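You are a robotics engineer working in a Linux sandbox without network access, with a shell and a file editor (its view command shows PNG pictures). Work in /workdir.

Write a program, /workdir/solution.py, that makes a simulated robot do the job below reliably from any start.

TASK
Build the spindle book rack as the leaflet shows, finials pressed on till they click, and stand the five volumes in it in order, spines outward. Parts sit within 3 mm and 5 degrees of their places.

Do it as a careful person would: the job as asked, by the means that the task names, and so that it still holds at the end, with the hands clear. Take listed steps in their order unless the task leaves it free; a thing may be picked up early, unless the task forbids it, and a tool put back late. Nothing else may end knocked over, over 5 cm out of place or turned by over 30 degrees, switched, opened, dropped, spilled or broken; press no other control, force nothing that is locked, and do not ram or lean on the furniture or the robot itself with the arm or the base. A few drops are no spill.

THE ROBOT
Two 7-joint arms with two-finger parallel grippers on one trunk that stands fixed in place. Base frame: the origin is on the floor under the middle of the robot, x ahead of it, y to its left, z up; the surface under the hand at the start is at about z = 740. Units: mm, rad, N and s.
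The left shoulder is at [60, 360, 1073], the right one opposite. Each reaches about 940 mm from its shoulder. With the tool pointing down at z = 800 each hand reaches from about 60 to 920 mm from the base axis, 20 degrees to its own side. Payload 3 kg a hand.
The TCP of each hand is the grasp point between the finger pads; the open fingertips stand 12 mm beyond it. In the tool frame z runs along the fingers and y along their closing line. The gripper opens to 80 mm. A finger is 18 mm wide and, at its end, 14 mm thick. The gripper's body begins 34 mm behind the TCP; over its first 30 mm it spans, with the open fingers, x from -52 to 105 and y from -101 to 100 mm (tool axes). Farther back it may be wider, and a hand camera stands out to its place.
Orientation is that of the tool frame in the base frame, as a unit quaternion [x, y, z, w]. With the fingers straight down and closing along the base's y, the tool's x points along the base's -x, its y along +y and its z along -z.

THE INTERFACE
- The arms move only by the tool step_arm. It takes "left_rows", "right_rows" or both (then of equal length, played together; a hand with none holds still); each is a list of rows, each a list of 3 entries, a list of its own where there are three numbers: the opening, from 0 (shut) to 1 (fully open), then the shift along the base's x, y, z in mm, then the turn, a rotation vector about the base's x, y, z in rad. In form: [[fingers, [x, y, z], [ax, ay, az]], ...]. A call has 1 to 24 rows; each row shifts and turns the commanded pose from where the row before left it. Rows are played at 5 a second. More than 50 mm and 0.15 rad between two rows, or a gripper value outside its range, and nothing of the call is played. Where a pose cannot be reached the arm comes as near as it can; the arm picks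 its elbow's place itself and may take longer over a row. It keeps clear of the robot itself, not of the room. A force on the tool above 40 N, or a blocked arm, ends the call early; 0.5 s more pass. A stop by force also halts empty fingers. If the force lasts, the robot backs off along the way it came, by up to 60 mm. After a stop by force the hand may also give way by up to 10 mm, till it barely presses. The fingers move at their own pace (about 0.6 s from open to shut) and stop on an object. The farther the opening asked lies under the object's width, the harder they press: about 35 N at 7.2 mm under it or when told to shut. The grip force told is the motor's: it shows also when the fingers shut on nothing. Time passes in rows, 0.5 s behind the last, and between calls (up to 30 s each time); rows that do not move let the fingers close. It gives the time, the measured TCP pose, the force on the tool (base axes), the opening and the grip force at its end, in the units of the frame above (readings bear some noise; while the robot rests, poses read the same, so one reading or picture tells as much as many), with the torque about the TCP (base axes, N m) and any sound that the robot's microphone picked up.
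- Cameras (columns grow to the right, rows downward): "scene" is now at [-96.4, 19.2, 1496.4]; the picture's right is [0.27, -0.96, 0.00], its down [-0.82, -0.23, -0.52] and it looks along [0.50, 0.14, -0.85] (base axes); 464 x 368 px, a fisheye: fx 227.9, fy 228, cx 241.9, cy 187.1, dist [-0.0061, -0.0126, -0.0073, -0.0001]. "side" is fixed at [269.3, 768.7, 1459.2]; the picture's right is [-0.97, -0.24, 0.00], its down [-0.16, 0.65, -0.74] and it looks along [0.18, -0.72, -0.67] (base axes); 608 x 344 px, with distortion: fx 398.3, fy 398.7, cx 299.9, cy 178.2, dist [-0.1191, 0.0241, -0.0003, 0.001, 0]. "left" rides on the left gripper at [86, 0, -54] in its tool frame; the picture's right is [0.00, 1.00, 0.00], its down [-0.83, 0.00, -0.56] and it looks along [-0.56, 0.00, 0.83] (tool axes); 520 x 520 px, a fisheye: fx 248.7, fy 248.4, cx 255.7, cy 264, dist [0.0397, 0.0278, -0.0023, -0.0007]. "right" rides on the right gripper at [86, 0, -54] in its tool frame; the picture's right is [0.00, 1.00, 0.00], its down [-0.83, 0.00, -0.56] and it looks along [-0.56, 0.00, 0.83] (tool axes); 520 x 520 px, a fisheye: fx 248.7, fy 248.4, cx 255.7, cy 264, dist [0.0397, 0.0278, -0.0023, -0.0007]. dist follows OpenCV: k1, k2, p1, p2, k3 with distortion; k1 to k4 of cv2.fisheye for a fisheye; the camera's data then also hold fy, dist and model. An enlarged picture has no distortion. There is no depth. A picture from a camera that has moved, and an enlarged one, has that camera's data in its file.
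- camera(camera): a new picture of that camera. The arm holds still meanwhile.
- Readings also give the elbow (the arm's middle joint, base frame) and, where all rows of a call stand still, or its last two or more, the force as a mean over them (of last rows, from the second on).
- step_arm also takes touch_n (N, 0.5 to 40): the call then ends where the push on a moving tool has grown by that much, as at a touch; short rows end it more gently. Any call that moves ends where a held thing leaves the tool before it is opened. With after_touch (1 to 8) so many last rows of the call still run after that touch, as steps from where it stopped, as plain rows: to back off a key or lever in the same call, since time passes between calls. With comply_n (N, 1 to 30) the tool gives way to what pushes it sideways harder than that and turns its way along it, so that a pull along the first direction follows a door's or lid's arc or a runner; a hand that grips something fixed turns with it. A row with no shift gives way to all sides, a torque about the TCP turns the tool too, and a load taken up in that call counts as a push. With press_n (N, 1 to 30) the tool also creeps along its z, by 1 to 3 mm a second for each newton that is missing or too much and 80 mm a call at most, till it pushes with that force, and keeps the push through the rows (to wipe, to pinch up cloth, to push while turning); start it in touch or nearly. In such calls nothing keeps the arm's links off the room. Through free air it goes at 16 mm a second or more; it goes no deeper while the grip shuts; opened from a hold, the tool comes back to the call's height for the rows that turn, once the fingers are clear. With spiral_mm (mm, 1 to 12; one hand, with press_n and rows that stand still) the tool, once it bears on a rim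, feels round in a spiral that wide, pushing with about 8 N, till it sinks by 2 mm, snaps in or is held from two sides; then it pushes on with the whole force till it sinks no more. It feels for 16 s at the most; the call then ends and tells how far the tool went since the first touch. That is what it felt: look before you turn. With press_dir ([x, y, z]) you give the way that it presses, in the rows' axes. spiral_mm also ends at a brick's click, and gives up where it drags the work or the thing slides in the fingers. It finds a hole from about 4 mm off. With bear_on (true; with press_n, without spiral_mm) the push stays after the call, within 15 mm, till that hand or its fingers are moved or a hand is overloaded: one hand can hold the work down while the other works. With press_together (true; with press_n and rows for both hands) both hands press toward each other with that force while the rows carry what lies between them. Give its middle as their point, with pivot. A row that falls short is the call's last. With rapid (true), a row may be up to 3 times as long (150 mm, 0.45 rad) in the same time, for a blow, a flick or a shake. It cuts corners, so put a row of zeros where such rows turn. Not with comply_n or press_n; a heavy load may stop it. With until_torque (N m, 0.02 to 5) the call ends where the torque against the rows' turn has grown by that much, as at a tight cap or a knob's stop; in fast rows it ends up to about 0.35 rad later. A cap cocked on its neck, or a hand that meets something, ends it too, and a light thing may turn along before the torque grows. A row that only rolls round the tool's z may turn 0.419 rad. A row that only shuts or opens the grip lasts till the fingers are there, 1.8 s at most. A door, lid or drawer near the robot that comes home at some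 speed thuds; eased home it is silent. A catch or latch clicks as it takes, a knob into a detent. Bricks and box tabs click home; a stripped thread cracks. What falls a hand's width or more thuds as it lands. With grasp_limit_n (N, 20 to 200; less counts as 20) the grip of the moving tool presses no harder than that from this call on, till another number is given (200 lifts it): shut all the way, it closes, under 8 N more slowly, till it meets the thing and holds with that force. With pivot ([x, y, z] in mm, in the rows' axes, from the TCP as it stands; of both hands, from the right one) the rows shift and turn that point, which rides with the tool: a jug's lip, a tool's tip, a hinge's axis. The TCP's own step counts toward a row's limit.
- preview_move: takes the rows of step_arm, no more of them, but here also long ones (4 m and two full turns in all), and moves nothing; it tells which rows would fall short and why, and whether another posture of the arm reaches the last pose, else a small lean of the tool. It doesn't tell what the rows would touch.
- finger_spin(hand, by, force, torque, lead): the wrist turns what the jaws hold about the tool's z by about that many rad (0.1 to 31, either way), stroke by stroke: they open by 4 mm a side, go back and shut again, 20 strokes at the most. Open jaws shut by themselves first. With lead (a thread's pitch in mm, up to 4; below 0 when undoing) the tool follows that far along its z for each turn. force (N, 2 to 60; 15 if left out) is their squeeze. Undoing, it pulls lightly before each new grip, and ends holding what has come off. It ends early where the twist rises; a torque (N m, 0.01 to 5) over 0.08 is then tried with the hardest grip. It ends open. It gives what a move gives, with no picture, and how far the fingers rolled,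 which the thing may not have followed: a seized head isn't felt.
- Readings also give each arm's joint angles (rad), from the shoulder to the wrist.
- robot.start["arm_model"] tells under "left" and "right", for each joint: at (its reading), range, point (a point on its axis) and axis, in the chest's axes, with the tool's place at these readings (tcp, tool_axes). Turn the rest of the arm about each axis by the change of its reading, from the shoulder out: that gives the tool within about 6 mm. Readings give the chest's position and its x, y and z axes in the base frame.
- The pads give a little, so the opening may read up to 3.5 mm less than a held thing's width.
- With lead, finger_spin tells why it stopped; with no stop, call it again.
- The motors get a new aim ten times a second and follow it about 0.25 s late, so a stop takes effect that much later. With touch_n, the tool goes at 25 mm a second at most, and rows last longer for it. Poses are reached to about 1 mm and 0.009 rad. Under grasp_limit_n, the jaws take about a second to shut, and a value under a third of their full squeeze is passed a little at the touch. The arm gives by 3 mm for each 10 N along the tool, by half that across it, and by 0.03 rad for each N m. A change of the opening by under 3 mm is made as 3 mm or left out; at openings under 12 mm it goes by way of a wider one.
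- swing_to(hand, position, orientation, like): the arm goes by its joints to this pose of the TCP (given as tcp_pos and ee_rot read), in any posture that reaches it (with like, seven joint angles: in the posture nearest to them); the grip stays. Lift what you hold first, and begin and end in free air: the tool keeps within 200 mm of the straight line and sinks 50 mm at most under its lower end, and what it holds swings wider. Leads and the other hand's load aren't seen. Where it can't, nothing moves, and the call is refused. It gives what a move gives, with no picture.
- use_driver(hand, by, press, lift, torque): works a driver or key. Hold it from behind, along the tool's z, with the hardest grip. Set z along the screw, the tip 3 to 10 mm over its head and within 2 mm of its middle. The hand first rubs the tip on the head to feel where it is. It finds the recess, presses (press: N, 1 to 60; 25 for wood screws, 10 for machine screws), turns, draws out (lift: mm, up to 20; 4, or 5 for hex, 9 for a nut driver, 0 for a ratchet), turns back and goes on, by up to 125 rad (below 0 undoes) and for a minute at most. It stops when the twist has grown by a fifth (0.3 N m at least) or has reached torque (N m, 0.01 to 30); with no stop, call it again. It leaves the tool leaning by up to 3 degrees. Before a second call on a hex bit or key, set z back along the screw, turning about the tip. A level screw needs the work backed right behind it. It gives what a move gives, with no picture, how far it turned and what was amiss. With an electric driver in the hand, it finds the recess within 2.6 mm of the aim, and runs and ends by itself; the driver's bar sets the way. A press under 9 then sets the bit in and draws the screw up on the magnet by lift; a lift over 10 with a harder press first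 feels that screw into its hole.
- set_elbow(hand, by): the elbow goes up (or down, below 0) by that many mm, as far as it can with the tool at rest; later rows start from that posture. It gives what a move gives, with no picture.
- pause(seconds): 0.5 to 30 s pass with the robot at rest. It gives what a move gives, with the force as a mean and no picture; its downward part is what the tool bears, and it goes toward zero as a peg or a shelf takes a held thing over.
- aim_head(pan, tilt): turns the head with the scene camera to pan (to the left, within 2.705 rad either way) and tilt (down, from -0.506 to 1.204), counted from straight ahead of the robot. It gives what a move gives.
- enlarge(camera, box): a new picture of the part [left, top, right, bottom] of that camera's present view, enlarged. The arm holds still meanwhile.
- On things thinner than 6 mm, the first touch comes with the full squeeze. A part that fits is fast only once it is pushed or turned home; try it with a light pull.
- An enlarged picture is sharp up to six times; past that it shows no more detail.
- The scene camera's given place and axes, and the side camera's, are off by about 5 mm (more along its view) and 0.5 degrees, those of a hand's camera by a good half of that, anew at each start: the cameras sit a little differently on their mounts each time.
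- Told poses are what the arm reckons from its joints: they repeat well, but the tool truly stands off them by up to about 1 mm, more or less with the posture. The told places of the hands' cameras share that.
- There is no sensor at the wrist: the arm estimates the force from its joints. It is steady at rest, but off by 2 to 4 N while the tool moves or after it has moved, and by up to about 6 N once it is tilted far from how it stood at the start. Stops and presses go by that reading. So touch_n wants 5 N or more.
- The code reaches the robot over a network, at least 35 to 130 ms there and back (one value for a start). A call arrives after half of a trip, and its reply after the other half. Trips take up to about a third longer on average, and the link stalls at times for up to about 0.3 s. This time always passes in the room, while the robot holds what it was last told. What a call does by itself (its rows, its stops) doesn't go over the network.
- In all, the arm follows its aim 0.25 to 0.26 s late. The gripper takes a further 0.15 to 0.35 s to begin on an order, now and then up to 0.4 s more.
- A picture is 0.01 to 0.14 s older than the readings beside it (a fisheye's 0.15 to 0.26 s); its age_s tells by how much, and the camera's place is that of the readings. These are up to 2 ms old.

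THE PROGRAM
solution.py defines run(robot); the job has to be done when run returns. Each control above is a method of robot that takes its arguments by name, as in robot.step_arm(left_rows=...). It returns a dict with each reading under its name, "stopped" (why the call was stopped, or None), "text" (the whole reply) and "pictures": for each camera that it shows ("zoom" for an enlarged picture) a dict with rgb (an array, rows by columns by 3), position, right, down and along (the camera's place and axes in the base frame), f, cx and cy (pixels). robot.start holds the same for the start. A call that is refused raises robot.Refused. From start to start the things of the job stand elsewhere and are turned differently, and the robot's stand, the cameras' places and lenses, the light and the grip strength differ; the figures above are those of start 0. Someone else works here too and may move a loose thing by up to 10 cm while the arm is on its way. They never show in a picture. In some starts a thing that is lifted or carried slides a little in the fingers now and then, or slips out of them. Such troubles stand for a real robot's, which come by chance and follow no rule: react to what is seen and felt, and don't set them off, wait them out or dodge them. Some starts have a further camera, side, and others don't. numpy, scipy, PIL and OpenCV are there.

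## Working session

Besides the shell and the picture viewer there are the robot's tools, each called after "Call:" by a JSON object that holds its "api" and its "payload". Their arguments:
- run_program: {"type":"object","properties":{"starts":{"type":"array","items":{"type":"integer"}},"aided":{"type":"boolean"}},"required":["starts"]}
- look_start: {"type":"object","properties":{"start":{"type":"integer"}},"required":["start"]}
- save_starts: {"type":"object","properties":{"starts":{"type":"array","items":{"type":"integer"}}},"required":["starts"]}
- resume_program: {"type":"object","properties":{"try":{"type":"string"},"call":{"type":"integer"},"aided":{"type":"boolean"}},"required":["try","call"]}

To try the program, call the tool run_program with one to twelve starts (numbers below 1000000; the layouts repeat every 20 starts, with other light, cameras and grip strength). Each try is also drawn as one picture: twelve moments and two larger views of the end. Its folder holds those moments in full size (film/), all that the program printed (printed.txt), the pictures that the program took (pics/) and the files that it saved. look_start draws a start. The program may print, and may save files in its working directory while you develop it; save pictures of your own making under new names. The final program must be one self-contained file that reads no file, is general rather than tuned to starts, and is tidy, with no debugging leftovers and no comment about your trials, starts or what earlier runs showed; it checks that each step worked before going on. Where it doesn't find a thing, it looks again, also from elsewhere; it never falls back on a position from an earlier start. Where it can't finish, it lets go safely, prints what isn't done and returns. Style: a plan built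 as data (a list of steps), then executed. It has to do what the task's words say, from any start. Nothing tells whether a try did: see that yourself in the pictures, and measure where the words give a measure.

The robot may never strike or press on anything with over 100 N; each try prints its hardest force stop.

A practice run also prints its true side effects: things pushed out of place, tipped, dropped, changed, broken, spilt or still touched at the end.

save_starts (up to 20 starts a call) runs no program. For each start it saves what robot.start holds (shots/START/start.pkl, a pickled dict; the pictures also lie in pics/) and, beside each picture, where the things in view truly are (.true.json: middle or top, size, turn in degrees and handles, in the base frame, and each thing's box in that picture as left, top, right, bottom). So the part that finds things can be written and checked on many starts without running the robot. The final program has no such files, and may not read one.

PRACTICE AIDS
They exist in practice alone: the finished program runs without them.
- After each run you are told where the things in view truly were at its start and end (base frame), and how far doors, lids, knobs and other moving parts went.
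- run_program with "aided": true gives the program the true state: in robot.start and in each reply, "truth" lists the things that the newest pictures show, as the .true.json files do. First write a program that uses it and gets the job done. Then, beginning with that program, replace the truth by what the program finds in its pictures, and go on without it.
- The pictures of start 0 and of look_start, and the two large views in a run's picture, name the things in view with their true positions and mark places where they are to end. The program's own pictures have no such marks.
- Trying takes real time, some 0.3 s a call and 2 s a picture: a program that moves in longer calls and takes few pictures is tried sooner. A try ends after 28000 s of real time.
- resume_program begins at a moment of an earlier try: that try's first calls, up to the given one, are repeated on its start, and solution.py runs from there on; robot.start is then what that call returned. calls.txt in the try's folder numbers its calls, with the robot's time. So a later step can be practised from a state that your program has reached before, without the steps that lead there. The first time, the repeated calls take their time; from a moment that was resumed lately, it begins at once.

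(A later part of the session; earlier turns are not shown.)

```bash
cd /workdir && cat dev/src/50_world.py dev/src/52_survey.py dev/src/70_run.py; sed -n 314,330p dev/src/60_job.py
```

```text
# ---------------------------------------------------------------- what is known of the table

@dataclass(eq=False)
class Thing:
    """A part, where it was last seen, and its seat once it is in the rack."""
    part: str
    pose: np.ndarray
    seat: Seat = None
    examined: bool = False  # whether it is known which way round it lies

    @property
    def kind(self):
        return KINDS[self.part]

    @property
    def boxes(self):
        return self.kind.shape.boxes.at(self.pose)

    @property
    def rolled(self):
        """Whether it is a rail that lies on its side or on its back."""
        return any(self.kind.rolls) and self.pose[2, 2] < 0.5

    def stages(self):
        """Its kind's stages; a rolled rail has but one, on the face that it lies on."""
        if not self.rolled:
            return self.kind.stages
        rest = turn(X, 90 * round(np.arctan2(*self.pose[2, 1:3]) / (np.pi / 2))) @ shift(z=-7)
        _, width, height = np.ptp(self.kind.shape.boxes.at(rest).corners(), axis=0)
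        rest = shift(z=height / 2) @ rest
        return [(rest, low_grips(rest, width, [(x, 0) for x in (0, -25, 25, -45, 45)], (0, 180), (0, -20, 20)))]


class World:
    def __init__(self):
        self.rack = None
        self.leaflet = None
        self.things = []
        self.lost = []  # things as they were last known, before they fell or were not found there
        self.holders = Shape(Boxes())
        self.places = {}  # where parts stand in each holder
        self.backdrop = Boxes()
        self.spots = np.zeros((0, 2))

    def seated(self, seat):
        return next((thing for thing in self.things if thing.seat is seat), None)

    def loose(self, part=None):
        return [thing for thing in self.things if not thing.seat and part in (None, thing.part)]

    def lying(self):
        """The loose parts that lie on the table itself."""
        return [thing for thing in self.loose() if thing.kind.shape.boxes.lowest(thing.pose) < TABLE + 3]

    def lodged(self, thing):
        """Whether a thing sticks in a slot or a hole of a holder or of the base."""
        return thing.kind.shape.boxes.gaps(thing.pose, self.holders.boxes + BASE.boxes.at(self.rack))[0] < -3.5

    def over_rack(self, thing):
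        return (np.abs(apply(inverse(self.rack), thing.boxes.middle())[:2]) < (124, 78)).all()

    def lose(self, thing):
        self.things.remove(thing)
        self.lost.append(thing)

    def add(self, part, pose):
        """Takes note of a part that was found. If it looks alike both ways round, it is turned as it last was."""
        for lost in self.lost:
            if lost.part == part and not lost.kind.shape.turned:
                pose = min(pose, pose @ turn(Z, 180), key=lambda pose: angle(pose, lost.pose))
        seat = next((seat for seat in SEATS if seat.part == part and not self.seated(seat)), None)
        place = self.rack @ seat.pose
        sits = distance(pose, place) < 3 and min(angle(pose @ turned, place) for turned in KINDS[part].turns()) < 9
        self.things.append(Thing(part, place, seat) if sits else Thing(part, pose))

    def missing(self, part):
        return sum(seat.part == part for seat in SEATS) - sum(thing.part == part for thing in self.things)

    def move_rack(self, pose):
        self.rack = pose
        for thing in self.things:
            if thing.seat:
                thing.pose = pose @ thing.seat.pose

    def rack_shape(self, seats=SEATS):
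        return Shape.joined([BASE] + [thing.kind.shape.at(thing.seat.pose)
                                      for thing in self.things if thing.seat in seats])

    def solids(self, which, but, rack):
        """The boxes or the cores of all that stands on the table, but for some things or the base."""
        solids = [getattr(thing.kind.shape, which).at(thing.pose) for thing in self.things
                  if thing not in but and (rack or not thing.seat)]
        if rack and self.rack is not None and BASE not in but:
            solids.append(getattr(BASE, which).at(self.rack))
        return sum(solids, getattr(self.holders, which))

    def obstacles(self, *but, rack=True):
        return self.solids("boxes", but, rack) + self.backdrop

    def screens(self, *but, rack=True):
        return self.solids("cores", but, rack)

    def bears(self, boxes, poses):
        """For each pose, whether these boxes would lie well on the table top."""
        corners = (poses[:, :2, :3] @ boxes.corners()[::2].T + poses[:, :2, 3:]).swapaxes(1, 2)
        return KDTree(self.spots).query(corners)[0].max(-1) < 36

    def holds_up(self, boxes, match, slack):
        """Whether these boxes can lie as they were found: not in the table, touching something, and sunk into nothing
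        but a slot or a hole. The more plainly they show, the less the last two count."""
        pose, height = match.pose, boxes.lowest(match.pose) - TABLE
        if height < -slack or self.screens().distances(apply(pose, boxes.middle())).min() == 0 and pose[2, 2] < 0.7:
            return False
        slack += 45 * max(0.0, match.support - SEEN)
        gaps = boxes.gaps([pose, shift(z=8) @ pose, pose @ shift(z=14)], self.obstacles())
        return min(height, gaps[0]) < slack and (gaps.max() if pose[2, 2] > 0.3 else gaps[0]) > -slack

    def knows(self, kind, pose):
        """Whether a thing of this kind is already known to lie about like that."""
        middle = kind.shape.boxes.middle()
        return any(thing.kind is kind and length(apply(thing.pose, middle) - apply(pose, middle)) < 17
                   and thing.pose[:3, 2] @ pose[:3, 2] > 0.9 for thing in self.things)

    def before(self, seat, rack, spare=None):
        """The world as it will be when this seat's turn comes, with the rack at that pose and one thing spared."""
        world = copy.copy(self)
        world.things = [thing if thing is spare else copy.copy(thing) for thing in self.things]
        for earlier in SEATS[:SEATS.index(seat)]:
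            free = [thing for thing in world.loose(earlier.part) if thing is not spare]
            if free and not world.seated(earlier):
                free[0].seat = earlier
        world.move_rack(rack)
        return world


# ---------------------------------------------------------------- finding things

HALF_TURNS = (np.eye(4), shift(0, -16) @ turn(Z, 180), turn(Z, 180))  # the base looks much alike after these
WHOLE_TABLE = np.array([(200, -700), (950, 620)])


def around(pose, reach):
    return where(pose)[:2] + np.array([[-reach], [reach]])


def find_rack(world, views, region, doubt=1.0):
    """The rack, as far as it is built, in that region; doubt is how far the cameras' places may be off."""
    shape = world.rack_shape()
    spread = (3 * doubt, 3 * doubt, doubt, 0, 0, 1.5)
    poses = [match.pose @ turned for match in scan(shape, views, *region, count=3) for turned in HALF_TURNS]
    poses += [] if world.rack is None else [world.rack]
    found = best(fit(shape, pose, views, spread, world.screens(rack=False)) for pose in poses)
    return Match(flat(*where(found.pose)[:2], TABLE, heading(found.pose)), found.support)


def calibrate_camera(hand, rack, base_views, finger_views):
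    """Finds where the hand's camera truly sits, from how it shows the finger pads, and the base as the wrist rolls."""
    mount = hand.mount

    def pads(error):
        return [(view, PADS[side], inverse(error @ mount) @ shift(y=side * gap / 2), Boxes())
                for view, gap in finger_views for side in (-1, 1)]

    def staging(unknowns):
        change, base = nudge(unknowns[:6]) @ error, rack @ flat(*unknowns[6:])
        return pads(change) + [(view, BASE, inverse(view.tool @ change @ mount) @ base, view.blinds)
                               for view in base_views]

    error = shift(*adjust(lambda unknowns: pads(shift(*unknowns)), np.full(3, 3.5))[0])
    base_views[0].set_mount(error @ mount)
    rack = best(fit(BASE, rack @ turned, base_views[:1], (5, 5, 1.5, 0, 0, 1.5)) for turned in HALF_TURNS).pose
    for doubt in (1.0, 0.4):
        unknowns, support = adjust(staging, doubt * np.r_[[0.7] * 3, [0.006] * 3, 1.5, 1.5, 0.7, 0.4])
        error, rack = nudge(unknowns[:6]) @ error, rack @ flat(*unknowns[6:])
    hand.mount = error @ mount
    return Match(flat(*where(rack)[:2], TABLE, heading(rack)), support)


def find_backdrop(world, views):
    """The leaflet behind the rack and the wall behind the leaflet."""
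    x, y, _ = where(world.rack)
    leaflet = best(fit(LEAFLET, shift(x + dx, y + dy, TABLE), views[:2], (12, 12, 0, 0, 0, 1), world.screens())
                   for dx in range(70, 260, 30) for dy in range(-120, 121, 30))
    leaflet = fit(LEAFLET, leaflet.pose, views, (4, 4, 0.5, 0, 0, 1), world.screens())
    if leaflet.support < SEEN:
        raise Trouble("the leaflet is not to be seen")
    wall = fit(WALL, leaflet.pose, views, (1.5, 0, 0, 0, 0, 0), world.screens())
    world.leaflet, world.backdrop = leaflet.pose, LEAFLET.boxes.at(leaflet.pose) + WALL.boxes.at(wall.pose)


def find_holder(world, views, name):
    """Adds a holder to the world, and gives the poses of the parts in it."""
    holder, part, places = HOLDERS[name]
    shape = sum((part.at(place) for place in places), holder)
    found = best(fit(shape, match.pose, views, (3, 3, 0, 0, 0, 2), world.screens())
                 for match in scan(shape, views, *WHOLE_TABLE, 360 if name == "volume" else 180, 3))
    if found.support < 0.4:
        raise Trouble(f"the {name}s are not to be seen")
    world.holders += holder.at(found.pose)
    world.places[name] = [found.pose @ place for place in places]
    return world.places[name]


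def tint(views, points, screens):
    """The redness and yellowness at each of the points, by the views that show it; not a number if none does."""
    shown = np.array([view.shows(points, screens) for view in views])[..., None]
    total = (shown * [view.colour(points)[:, 1:] for view in views]).sum(0)
    return total / np.where(shown.any(0), shown.sum(0), np.nan)


def name_volumes(world, views, poses, table):
    """Tells the volumes at these poses apart by the colours of their covers."""
    screens = sum((BOOK.cores.at(pose) for pose in poses), world.screens())
    cover = np.array([(x, y, z) for x in (-12, 12) for y in range(-40, 41, 20) for z in range(90, 136, 15)]
                     + [(x, -50, z) for x in (-8, 8) for z in range(90, 136, 15)])
    tints = np.array([np.nanmedian(tint(views, apply(pose, cover), screens), 0) for pose in poses])
    likeness = unit(tints - table + (0.07, 0.15)) @ np.array(list(COVERS.values()))[:, 1:].T
    order = max(itertools.permutations(COVERS), key=lambda order: sum(
        likeness[k, list(COVERS).index(colour)] for k, colour in enumerate(order)))
    return [Thing(colour + " volume", pose) for colour, pose in zip(order, poses)]


def seam(pose, views, screens):
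    """How plainly the fine line shows that parts the lap of a short rail at this pose from its body."""
    points = apply(pose, [[(x, y, 14) for y in range(-6, 7)] for x in np.arange(43.5, 50.6, 0.25)])
    profiles = [view.colour(points)[..., 0].mean(1) for view in views if view.shows(points[::7, ::4], screens).all()]
    return sum(max(0.0, (np.minimum(p[:-16], p[16:]) - p[8:-8]).max()) for p in profiles) / max(len(profiles), 1)


def match_resting(shape, pose, views, screens):
    """The best fit of a shape that rests about there. A lying finial may point any way."""
    middle = shift(*shape.boxes.at(pose).middle())
    yaws = range(0, 360, 30) if shape is FINIAL and pose[2, 2] < 0.7 else [0]
    rests = [turn(Z, yaw) @ inverse(middle) @ pose for yaw in yaws]
    spread = (3, 3, 0, 0, 0, 10) if shape is FINIAL else (3, 3, 0.5 * views[0].enlarged, 0, 0, 2)
    return best(Match(match.pose @ rest, match.support)
                for rest in rests for match in [fit(shape.at(rest), middle, views, spread, screens)])


def match_short_rail(pose, views, screens):
    """The best fit of a short rail that lies about there, one way round or the other."""
    found = [match_resting(SHORT_RAIL, pose @ turn(Z, yaw), views, screens) for yaw in (0, 180)]
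    return max(found, key=lambda match: match.support + 3 * seam(match.pose, views, screens))


def match_finial(pose, views, screens):
    """The best fit of a finial that lies within a finger's width of there."""
    region = around(shift(*FINIAL.boxes.at(pose).middle()), 14)
    found = scan(FINIAL.at(ON_ITS_SIDE), views, *region, count=2, foot=pose[2, 3] - ON_ITS_SIDE[2, 3], cell=1.5)
    starts = [pose] + [match.pose @ ON_ITS_SIDE for match in found]
    return best(match_resting(FINIAL, start, views, screens) for start in starts)


def match_fallen(shape, pose, views, screens, doubt=1.0):
    """The best fit of a shape that lies about like that, be it level or not."""
    middle = shift(*shape.boxes.middle())
    spread = np.multiply(doubt, (4, 4, 4, 6, 6, 0 if shape.turned else 6))
    found = fit(shape.at(inverse(middle)), pose @ middle, views, spread, screens)
    return Match(found.pose @ inverse(middle), found.support)


def levelled(shape, pose):
    """The pose of a flat-sided shape, set squarely on the table if it is nearly so."""
    up = max(np.r_[pose[:3, :3].T, -pose[:3, :3].T], key=lambda axis: axis[2])
    middle = shift(*apply(pose, shape.boxes.middle()))
    level = middle @ frame(rotation=spin(np.cross(up, Z))) @ inverse(middle) @ pose
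    height = shape.boxes.lowest(level) - TABLE
    return shift(z=-height) @ level if up[2] > 0.993 and abs(height) < 3 and not shape.turned else pose


def find_leaning(world, views, thing):
    """Takes note if a thing that stands in a holder was knocked askew there."""
    shape, screens = thing.kind.shape, world.screens(thing)
    steady = fit(shape, thing.pose, views, (1, 1, 1, 0.5, 0.5, 0.5), screens)
    askew = best(fit(shape, thing.pose @ turn(Y, lean), views, (2, 2, 1, 2, 5, 2), screens) for lean in (0, -12, 12))
    if askew.support > max(SEEN, steady.support + 0.08):
        thing.pose = askew.pose


def find_fallen(world, views, kind, region):
    """The likeliest ways in which a part of this kind lies in the region, on whatever there is and however it leans."""
    shape, starts = kind.shape, []
    for lean, roll, level in itertools.product(kind.leans, kind.rolls, (0, 8, 16, 25, 34, 48, 62, 78, 94)):
        rest = turn(Y, lean) @ turn(X, roll) @ shift(*-shape.boxes.middle())
        rest = shift(z=-shape.boxes.lowest(rest)) @ rest
        period = 360 if lean or roll else kind.period
        starts += [Match(match.pose @ rest, match.support)
                   for match in scan(shape.at(rest), views, *region, period, 4, TABLE + level)]
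    starts = [start for start in ranked(starts)
              if world.holds_up(shape.boxes, start, 8) and not world.knows(kind, start.pose)]
    found = []
    for match in ranked(match_fallen(shape, start.pose, views, world.screens()) for start in starts[:40]):
        new = not world.knows(kind, match.pose) and all(distance(match.pose, other.pose) > 12 for other in found)
        if new and world.holds_up(shape.boxes, match, 5):
            found.append(match)
    return found


def find_loose(world, views, part):
    """Looks for the missing parts of this kind on the free table."""
    kind, found = KINDS[part], []
    period = 360 if kind.shape is FINIAL else 180
    for match in scan(kind.shape.at(kind.rest), views, *WHOLE_TABLE, period, world.missing(part) + 5):
        if match.support > 0.25 and kind.shape.boxes.gaps(match.pose @ kind.rest, world.obstacles())[0] > -6:
            close = match_resting(kind.shape, match.pose @ kind.rest, views, world.screens())
            found.append(Match(close.pose, (2 * close.support + match.support) / 3))
    for match in ranked(found):
        free = kind.shape.boxes.gaps(match.pose, world.obstacles())[0] > -4
        if free and match.support > SEEN and world.missing(part):
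            world.add(part, match.pose)


def find_missing(world, views):
    """Looks for the parts that are not accounted for, in the holders and on the table."""
    for part, kind in KINDS.items():
        for place in world.places.get(part.split()[-1], ()):
            if world.missing(part) and all(distance(thing.pose, place) > 10 for thing in world.things):
                found = match_resting(kind.shape, place, views, world.screens())
                if found.support > SEEN:
                    world.add(part, found.pose)
        if world.missing(part):
            find_loose(world, views, part)


def table_tint(world, views):
    """The table's own redness and yellowness, as it shows before the rack."""
    points = where(world.rack) + [(x, y, 0) for x in range(-220, -90, 12) for y in range(-300, 100, 12)]
    return np.nanmedian(tint(views, points, world.screens()), 0)


def find_spots(world, views, table):
    """A grid of places where the table top goes on for a good way all round."""
    grid = np.moveaxis(np.mgrid[200:950:15, -700:400:15], 0, -1).astype(float)
    points = np.c_[grid.reshape(-1, 2), np.full(grid[..., 0].size, TABLE)]
    wooden = tint(views, points, world.screens())[:, 1] > table[1] - 0.07
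    top = (wooden | (world.obstacles().distances(points).min(1) < 20)).reshape(grid.shape[:2]).astype(np.uint8)
    top = cv2.erode(cv2.morphologyEx(top, cv2.MORPH_CLOSE, np.ones((3, 3))), np.ones((7, 7)), borderValue=0)
    world.spots = grid[::2, ::2][top[::2, ::2] > 0]




# ---------------------------------------------------------------- the plan

PLAN = [
    ("find the parts", Job.survey),
    ("make room for the hands", Job.make_room),
    *[(f"fit {seat.name}", Job.build_up_to, seat) for seat in SEATS],
    ("take the hands away", Job.withdraw),
]


def run(robot):
    job = Job(robot)
    for done, (name, *step) in enumerate(PLAN):
        try:
            job.attempt(*step)
        except Exception as trouble:  # whatever it was, the hands let go safely
            job.abandon()
            print(f"Could not {name}: {trouble}.")
            print("Not done:", ", ".join(name for name, *_ in PLAN[done:]))
            return
    print("The rack is built and the five volumes stand in it.")

    def push(self, thing, way):
        """Pushes a thing over the table with the fingers behind it."""
        hand, motion = way.hand, way.target @ inverse(thing.pose)
        tool = self.approach(thing, way, way.grip.width)
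        if not hand.feel_to(tool, 3, 6, 2.5):
            hand.give_up(tool, f"the fingers did not get behind the {thing.part}", 3)
        start = hand.pose
        hand.line(motion @ start, 8, touch_n=15)
        thing.pose = shift(*where(hand.pose)[:2] - where(start)[:2]) @ thing.pose
        hand.rise(LOOK_RISE)
        self.sight(hand, thing)

    def roll(self, thing, way):
        """Rolls a rail onto its next face: a fingertip bears on its edge and follows it down as the foot slips back."""
        hand, edge, height = way.hand, inverse(thing.pose) @ way.target, way.target[2, 3] - TABLE
        tool = self.approach(thing, way, way.grip.width)
```

```bash
cd /workdir && cat dev/src/25_parts.py dev/src/20_shapes.py
```

```text
# ---------------------------------------------------------------- the parts
# A part's frame has its origin in the middle of its foot, z up, and x across the way it is gripped (along it for a
# rail). The base's x runs to the right and its y to the back, seen from its label.

TABLE = 740.0
POSTS = [(-101.5, 56), (101.5, 56), (-101.5, -56), (101.5, -56)]
SLOTS = [(u, -8) for u in (-58.8, -19.6, 19.6, 58.8)]
COVERS = {"red": (0, 1, -0.1), "blue": (0, -0.6, -0.8), "yellow": (0, 0.3, 0.95), "green": (0, -0.9, 0.4),
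          "purple": (0, 0.35, -0.95)}

BASE = Shape(
    Boxes.spanning((-124, 124, -78, 78, 0, 15), (-118.5, 118.5, -72.5, 72.5, 15, 32.5)),
    prism(oblong(118.5, 72.6), 15.5, 34, MAHOGANY, 9)
    + [e for post in POSTS for e in patch(circle(6.1, *post), 33.2, DARK)]
    + [e for slot in SLOTS for e in patch(oblong(6.45, 45.4, *slot), 33.2, DARK)])

SPINDLE = Shape.lathed(
    Boxes.spanning((-6, 6, -6, 6, 0, 14), (-9, 9, -9, 9, 14, 72), (-4, 4, -4, 4, 72, 96)),
    ([(0, 4.9), (1.2, 5.9), (14, 5.9)], (0.5, 0, 1)),
    ([(14, 8.7), (20, 8.9), (24.5, 6.8), (36, 8.4), (56, 6.9), (62, 8.8), (71.8, 8.8)], MAHOGANY),
    ([(71.8, 3.9), (94, 3.9), (96, 2.8)], (0.3, 0.7, 1.5)))

FINIAL = Shape.lathed(
    Boxes.spanning((-9, 9, -9, 9, 0, 13), (-10, 10, -10, 10, 13, 29.5)),
    ([(0, 9), (11.3, 9), (13.3, 7.05), (17.3, 9.3), (18.1, 9.7), (19.1, 10), (20.1, 10.1), (21.8, 10), (23, 9.7),
      (24, 9.4), (25, 8.9), (25.9, 8.3), (26.7, 7.3), (27.4, 5.9), (28.2, 3.2), (29.4, 0.1)], BRASS))
BALL = shift(z=20.1)  # where the finial is widest
ON_ITS_SIDE = shift(-14.6, 0, 9) @ turn(Y, 87)
PIN = Shape.lathed(Boxes(), ([(0.5, 3.9), (8, 3.9), (10, 2.8)], (0, 0.7, 1.5)))  # as far as it stands over the rails


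def divider_shape():
    angles = np.radians(np.linspace(0, 90, 5))
    corner = np.c_[np.cos(angles), np.sin(angles)] * 18 + (26.8, 57.8)
    outline = np.r_[[(-44.8, 0.2), (44.8, 0.2)], corner, corner[::-1] * (-1, 1)]
    shape = Shape(Boxes.spanning((-45, 45, 0, 76, -6, 6)), prism(outline, -5.9, 5.9, (0.3, 2, 0), 9, 8),
                  cores=Boxes.spanning((-43, 43, 2, 62, -4.5, 4.5), (-32, 32, 2, 74, -4.5, 4.5)))
    return shape.at(frame(rotation=np.array([Y, Z, X]).T))


def rail_shape(hole, laps):
    """A rail with a hole that far to either side. laps gives, for each halved end, the heights that it spans."""
    low, high = (side * (hole - 9 if side in laps else hole + 9.1) for side in (-1, 1))
    edges = prism(oblong((high - low) / 2, 9.1, (high + low) / 2), 0, 14, BEECH)
    spans = [(low, high, -9, 9, 0, 14)]
    for side, (foot, top) in laps.items():
        edges = [e for e in edges if side * e[0, 0] < hole - 9.1 or not foot <= e[0, 2] <= top]
        edges += [e for e in prism(oblong(9.1, 9.1, side * hole), foot, top, BEECH, 6) if side * e[0, 0] > hole - 9]
        spans.append((side * (hole - 12), side * (hole + 9), -9, 9, foot, top))
    for side in (-1, 1):
        edges += patch(circle(4.3, side * hole, 0, 12), laps.get(side, (0, 14))[1] - 0.3, DARK)
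    return Shape(Boxes.spanning(*spans), edges, cores=Boxes.spanning(*spans).grown(-1.5))


def book_shape(cover):
    """A volume. Its few edges that run across are set closer, as they alone tell how far back it stands."""
    coarse, fine = (prism(oblong(11.8, 50), 0, 142, np.multiply(cover, 1.5) + (-0.3, 0, 0), step)
                    + patch(oblong(9.95, 47.7, 0, 0.6), 139, BRIGHT, 0.7 * step) for step in (12, 2.2))
    edges = [e for e in coarse if abs(e[1, 0]) < 0.5]
    edges += [e for e in fine if abs(e[1, 0]) > 0.5 and abs(e[0, 0]) < 9.5 and e[0, 1] < 49.9 and e[0, 2] < 141]
    return Shape(Boxes.spanning((-12, 12, -50, 50, 0, 142)), edges, cores=Boxes.spanning((-10, 10, -48, 48, 2, 136)))


def holder_shape(half_x, half_y, height):
    return Shape(Boxes.spanning((-half_x, half_x, -half_y, half_y, 0, height)),
                 prism(oblong(half_x, half_y), 0, height, SLATE, 12))


def pad_shape(side):
    """The dark pad of a finger, in the tool's frame with the jaws shut."""
    edges = [edge((9, side * y, 10.2), Y, Z, X, Z, DARK) for y in np.linspace(1.5, 8.5, 5)]
    edges += [edge((9, side * 9.5, z), Z, side * Y, X, X, DARK) for z in np.linspace(-3, 9, 7)]
    edges += [edge((-9, side * y, -4.65), Y, -Z, -Z, -X, DARK) for y in np.linspace(1, 6, 4)]
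    return Shape(Boxes(), edges)


DIVIDER, BOOK = divider_shape(), book_shape((0, 0, 0))
LONG_RAIL, SHORT_RAIL = rail_shape(101.5, {-1: (0, 7), 1: (0, 7)}), rail_shape(56, {1: (7, 14)})
PADS = {side: pad_shape(side) for side in (-1, 1)}

# The leaflet's frame lies in the middle of its foot, with x to the back. It leans, it is known by its drawing of the
# rack from above, and it stands before a wall.
LEAFLET = Shape(
    Boxes.spanning((-213, 213, 0, 312, -100, 0)),
    patch(oblong(54.6, 33.7, 100.3, 48.4), 0, DARK)
    + [e for k in range(-2, 3) for e in patch(oblong(4.3, 20.3, 100.3 + 17.3 * k, 45.2), 0, BRIGHT, 10)],
).at(turn(Y, 11) @ frame(rotation=np.array([-Y, Z, -X]).T))
WALL = Shape(Boxes.spanning((0, 600, -430, 1500, 0, 1500)),
             [edge((0, y, 0), Y, -X, Z, Z, (0, -1, -2)) for y in np.linspace(-370, -250, 25)]).at(shift(97.5))


@dataclass(eq=False)
class Grip:
    """A way to hold a part: the tool's pose in the part's frame, and the width between the jaws."""
    pose: np.ndarray
    width: float
    cost: float = 0.0  # how much worse than the best way it is


@dataclass(eq=False)
class Kind:
    """What is known of one kind of part. Heights count from its seat in the rack."""
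    shape: Shape
    period: float  # the turn about z after which it looks the same
    grips: list
    mouth: float  # the height at which it begins to enter
    releases: tuple  # heights at which it may be let go
    leans: tuple  # how it may lie after a fall, in degrees about y
    stages: list  # poses on the table, each with the grips that bring it there; each leads on to the one before it
    rolls: tuple = (0,)  # how else it may lie, in degrees about x

    def __post_init__(self):
        self.rest, grips = self.stages[0]
        self.stages[0] = self.rest, self.grips + grips

    def turns(self):
        return np.array([turn(Z, yaw) for yaw in np.arange(0, 360, self.period)])

    def guises(self):
        """The turns after which it fills about the same room: a rail's onto its other faces, and end for end."""
        middle = shift(*self.shape.boxes.middle())
        turns = itertools.product(range(0, 360, 90), np.arange(0, self.period, 180)) if any(self.rolls) else [(0, 0)]
        return [middle @ turn(X, roll) @ turn(Z, yaw) @ inverse(middle) for roll, yaw in turns]


def top_grips(width, height, yaws, tilts, offsets=(0,), cost=0.0):
    """Grips from above; a tilted hand holds higher, as one corner of its fingers reaches lower."""
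    return [Grip(pointing((offset, 0, height + abs(tilt) / 15), yaw, tilt), width,
                 cost + abs(tilt) / 10 + abs(offset) / 25)
            for yaw in yaws for tilt in tilts for offset in offsets]


def at_ends(grips, offset):
    """These grips on a board, moved toward either of its ends."""
    return [Grip(shift(y=y) @ grip.pose, grip.width, grip.cost + 3) for grip in grips for y in (-offset, offset)]


def low_grips(rest, width, spots, yaws, tilts, cost=0.0):
    """Grips on a part in this rest, at spots of the table, the fingertips just off it. The first tilt is best."""
    return [Grip(inverse(rest) @ pointing((*spot[:2], 14.5 + min(abs(tilt) / 12, 2)), yaw, tilt), width,
                 cost + abs(tilt - tilts[0]) / 15) for spot in spots for yaw in yaws for tilt in tilts]


def finial_grips(tilts):
    """Grips on a lying finial from all sides: on its ball, keeping off the collar, or from its ball to its foot."""
    grips, centre = [], where(ON_ITS_SIDE @ BALL)
    for skew in np.linspace(-45, 45, 13):
        along = turn(Z, skew)[:3, 0]
        grips += low_grips(ON_ITS_SIDE, 20, [centre + along * abs(skew) / 9], (skew, skew + 180), tilts, abs(skew) / 10)
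        ball, foot = centre + 9.7 * along, where(ON_ITS_SIDE) - 9 * np.sign(skew) * Y
        grips += low_grips(ON_ITS_SIDE, round((ball - foot) @ along), [(ball + foot) / 2], (skew - 90, skew + 90),
                           tilts, 4)
    return grips


TILTS = (0, -15, -30, 15)
UPRIGHT = np.eye(4)
FLAT_DIVIDER, DIVIDER_ON_EDGE = shift(-38, 0, 6) @ turn(Y, 90), shift(0, 38, 45) @ turn(X, 90)
LYING_SPINDLE = shift(-48, 0, 8.9) @ turn(Y, 90)
KINDS = {
    "divider": Kind(
        DIVIDER, 180, top_grips(12, 65, [90], TILTS) + top_grips(12, 70, [90], TILTS, cost=1), 16, (1, 5),
        (0, 16, 35, 55, 74, 90),
        [(UPRIGHT, at_ends(top_grips(12, 67, [90], TILTS), 24)
          + [Grip(pointing((0, np.sign(tilt) * 29, 60), 90, tilt), 12, 4) for tilt in (45, -45)]),
         (DIVIDER_ON_EDGE, low_grips(FLAT_DIVIDER, 76, [(0, 0)], (90, -90), (48, 54, 42, -35))),
         (FLAT_DIVIDER, low_grips(FLAT_DIVIDER, 76, [(0, 0), (0, 20), (0, -20)], (90, -90), (0, -20, 20)))]),
    "spindle": Kind(
        SPINDLE, 15, top_grips(8, 87, [0], TILTS) + top_grips(8, 94, [0], TILTS, cost=1), 14, (1, 4, 7),
        (0, 22, 42, 60, 76, 90, 105, 122, 140),
        [(UPRIGHT, low_grips(LYING_SPINDLE, 17.6, [(21, 0)], [0], (48, 54, 42), 3)
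          + low_grips(LYING_SPINDLE, 17.6, [(21, 0)], [180], [-35], 4)),
         (LYING_SPINDLE, low_grips(LYING_SPINDLE, 17.6, [(-31, 0), (19, 0)], (0, 180), (0, -20, -35, 20, 35, 50)))]),
    "long rail": Kind(
        LONG_RAIL, 180, top_grips(18, 14.5, [0], (0, -15, 15), (0, -30, 30)), 24, (1, 6, 12), (0, 8, 16, 26),
        [(UPRIGHT, top_grips(18, 14.5, [0], (0, -25, 25), (-55, 55, -80, 80)))], (0, 90)),
    "short rail": Kind(
        SHORT_RAIL, 360, top_grips(18, 14.5, [0, 180], (0, -15, 15), (0, -20, 20)), 24, (1, 6, 11), (0, 10, 22, 36),
        [(UPRIGHT, top_grips(18, 14.5, [0, 180], (0, -25, 25), (-38, 38, -54, 54)))], (0, 90)),
    "finial": Kind(
        FINIAL, 15, low_grips(ON_ITS_SIDE, 20, [where(ON_ITS_SIDE @ BALL)], [0], (48, 54, 42)), 10, (0,), (87, 0),
        [(ON_ITS_SIDE, finial_grips((0, -15, -25, -35, 22)))]),
    **{colour + " volume": Kind(
        book_shape(cover), 360, top_grips(24, 136, [90, -90], TILTS) + top_grips(24, 141, [90, -90], TILTS, cost=1.5),
        60, (1,), (0, 12, -12, 25, -25), [(UPRIGHT, at_ends(top_grips(24, 137, [90, -90], TILTS), 38))])
       for colour, cover in COVERS.items()},
}

# Each holder with what it holds, and where.
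HOLDERS = {
    "divider": (holder_shape(94.7, 55.7, 13.5), DIVIDER, [shift(x, 0, 6) for x in (-72, -24, 24, 72)]),
    "spindle": (holder_shape(95, 21.7, 17.5), SPINDLE, [shift(x, 0, 8) for x in (-75, -25, 25, 75)]),
    "volume": (holder_shape(87.8, 126.9, 15), BOOK,
               [shift(x, y, 6) for x, y in ((-66, 68), (0, 68), (66, 68), (-33, -68), (33, -68))]),
}


@dataclass(eq=False)
class Seat:
    """A place in the rack, in the base's frame, and the kind of part that belongs there."""
    name: str
    part: str
    pose: np.ndarray

    def holds(self, error):
        """Whether a part sits right that is seen to be off its place by this error. None can sit too low, a finial on
        its pin cannot be off to a side, and a volume in its bay hardly can."""
        if error is None:
            return False
        middle = KINDS[self.part].shape.boxes.middle()
        x, y, z = apply(error, middle) - middle
        if self.part == "finial":
            return np.hypot(x, y) < 7 and z < 2.8
        if "volume" in self.part:
            x, y = 0.6 * x, 1.15 * y
        return length((x, y, max(z, 0))) < 2.8 and angle(error, np.eye(4)) < 4.5


CORNERS = ["back left", "back right", "front left", "front right"]
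DIVIDER_SEATS = [Seat(f"divider {k + 1}", "divider", shift(*slot, 18)) for k, slot in enumerate(SLOTS)]
SPINDLE_SEATS = [Seat(f"{corner} spindle", "spindle", shift(*post, 20)) for corner, post in zip(CORNERS, POSTS)]
RAIL_SEATS = [Seat("back rail", "long rail", shift(0, 56, 92)),
              Seat("left rail", "short rail", flat(-101.5, 0, 92, 90)),
              Seat("right rail", "short rail", flat(101.5, 0, 92, 90))]
FINIAL_SEATS = [Seat(f"{corner} finial", "finial", shift(*post, 106)) for corner, post in zip(CORNERS, POSTS)]
VOLUME_SEATS = [Seat(f"volume {k + 1}", colour + " volume", shift(39.2 * (k - 2), -7.6, 34))
                for k, colour in enumerate(COVERS)]
SEATS = DIVIDER_SEATS + SPINDLE_SEATS + RAIL_SEATS + FINIAL_SEATS + VOLUME_SEATS


# ---------------------------------------------------------------- shapes
# An edge is six vectors: a point, the way along it, the way out, the normals of the two faces that meet there,
# and how the colour inside is expected to differ from that outside (brightness, redness, yellowness).

DARK, BRIGHT, EITHER = (-1, 0, 0), (1, 0, 0), (0, 0, 0)
MAHOGANY, BEECH, BRASS, SLATE = (0.1, 2, 0), (0.3, 1.5, 2), (0, 0.2, 0.6), (-0.5, -1, -1.5)


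def edge(point, along, out, first, second, contrast):
    return np.array([point, along, out, first, second, contrast], float)


def moved(edges, pose):
    edges = np.array(edges, float).reshape(-1, 6, 3)
    edges[:, :5] = edges[:, :5] @ pose[:3, :3].T
    edges[:, 0] += where(pose)
    return edges


def oblong(half_x, half_y, x=0.0, y=0.0):
    return np.array([(1, 1), (-1, 1), (-1, -1), (1, -1)]) * (half_x, half_y) + (x, y)


def circle(radius, x=0.0, y=0.0, sides=16):
    angles = np.arange(sides) * 2 * np.pi / sides
    return np.c_[np.cos(angles), np.sin(angles)] * radius / np.cos(np.pi / sides) + (x, y)


def stations(start, end, step):
    count = max(1, round(float(length(end - start)) / step))
    return start + np.outer(np.arange(count) + 0.5, end - start) / count


def sides(corners, z, step):
    """Points round a level, counter-clockwise outline, each with the way along and the way out."""
    corners = np.c_[corners, np.full(len(corners), z)]
    for start, end in zip(corners, np.roll(corners, -1, 0)):
        along = unit(end - start)
        for point in stations(start, end, step):
            yield point, along, np.cross(along, Z)


def patch(corners, z, contrast, step=7.0):
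    """The edges of a patch on a face that looks up."""
    return [edge(point, along, out, Z, Z, contrast) for point, along, out in sides(corners, z, step)]


def prism(corners, low, high, contrast, step=7.0, fewest=3):
    edges = [edge(point, along, out + cap, cap, out, contrast)
             for z, cap in ((low, -Z), (high, Z)) for point, along, out in sides(corners, z, step)]
    outs = [out for _, _, out in sides(corners, 0, np.inf)]
    for corner, before, after in zip(corners, np.roll(outs, 1, 0), outs):
        edges += [edge(point, Z, before + after, before, after, contrast)
                  for point in stations(np.r_[corner, low], np.r_[corner, high], min(step, (high - low) / fewest))]
    return edges


def rims(profile, contrast):
    """The sharp rings of a turned body; its profile is a list of (height, radius) from the foot up."""
    profile = np.array([(profile[0][0], 0), *profile, (profile[-1][0], 0)], float)
    slopes = unit(np.diff(profile, axis=0))
    edges = []
    for (z, radius), below, above in zip(profile[1:-1], slopes, slopes[1:]):
        if below @ above < 0.8 and below[0] * above[1] < below[1] * above[0] and radius > 2:
            for point, along, out in sides(circle(radius), z, np.inf):
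                first, second = below[0] * out - below[1] * Z, above[0] * out - above[1] * Z
                edges.append(edge(point, along, first + second, first, second, contrast))
    return edges


def contour(profile, contrast, eye):
    """The outline of a turned body as it is seen from eye."""
    heights, radii = np.transpose(profile)
    z = np.arange(heights[0] + 0.3, heights[-1] - 0.1, 0.1)
    radius = np.interp(z, heights, radii)
    slope = np.gradient(radius, z)
    cosine = (radius + slope * (eye[2] - z)) / max(np.hypot(*eye[:2]), 1e-6)
    z, radius, slope, cosine = (values[np.abs(cosine) < 0.995, None] for values in (z, radius, slope, cosine))
    toward = unit(eye * (1, 1, 0))
    edges = []
    for side in (-1, 1):
        radial = cosine * toward + side * np.sqrt(1 - cosine ** 2) * np.cross(Z, toward)
        points, outs = radius * radial + z * Z, radial - slope * Z
        walked = np.cumsum(length(np.cross(np.diff(points, axis=0, prepend=points[:1]), unit(eye))))
        some = np.unique(walked // min(2.5, np.ptp(heights) / 10), return_index=True)[1]
        points, outs = points[some], outs[some]
        edges.append(np.stack([points, unit(np.cross(outs, eye - points)), outs, eye - points, points - eye,
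                               np.tile(contrast, (len(some), 1))], 1))
    return np.concatenate(edges)


class Shape:
    """What a thing looks like and the room it takes, in its own frame."""

    def __init__(self, boxes, edges=(), turned=(), cores=None):
        self.boxes = boxes
        self.cores = boxes.grown(-2.5) if cores is None else cores
        self.edges = moved(edges, np.eye(4))
        self.turned = list(turned)

    @classmethod
    def lathed(cls, boxes, *pieces):
        """Each piece is a profile and its contrast."""
        heights, radii = np.concatenate([profile for profile, _ in pieces]).T
        levels = np.linspace(heights[0], heights[-1], 6)
        spans = [(-r, r, -r, r, z0, z1) for z0, z1 in zip(levels, levels[1:])
                 for r in [0.65 * np.interp(np.linspace(z0, z1), heights, radii).min()]]
        return cls(boxes, [e for piece in pieces for e in rims(*piece)], [(np.eye(4), *piece) for piece in pieces],
                   Boxes.spanning(*spans).grown(-0.2))

    def at(self, pose):
        return Shape(self.boxes.at(pose), moved(self.edges, pose),
                     [(pose @ axis, *piece) for axis, *piece in self.turned], self.cores.at(pose))

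    def __add__(self, other):
        return Shape(self.boxes + other.boxes, np.concatenate([self.edges, other.edges]),
                     self.turned + other.turned, self.cores + other.cores)

    @staticmethod
    def joined(shapes):
        """Several shapes as one, without the edges where they touch."""
        whole = Shape(Boxes())
        for shape in shapes:
            others = sum((other.boxes for other in shapes if other is not shape), Boxes())
            free = others.distances(shape.edges[:, 0]).min(1, initial=9) > 1.2
            whole += Shape(shape.boxes, shape.edges[free], shape.turned, shape.cores)
        return whole

    def outline(self, eye):
        """The edges that show from eye. Creases, where the thing lies on both sides, have no known contrast."""
        edges = np.concatenate([self.edges] + [moved(contour(*piece, apply(inverse(axis), eye)), axis)
                                               for axis, *piece in self.turned])
        facing = np.einsum("nfi,ni->nf", unit(edges[:, 3:5]), unit(eye - edges[:, 0])) > 0.03
        crease = facing.all(1) & (edges[:, 3] != edges[:, 4]).any(1)
        edges[crease, 5] = EITHER
        edges = edges[facing.any(1) & ~(crease & ((edges[:, 3] * edges[:, 4]).sum(1) > 0.8))]
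        return edges[~self.cores.hide(edges[:, 0], eye)]
```

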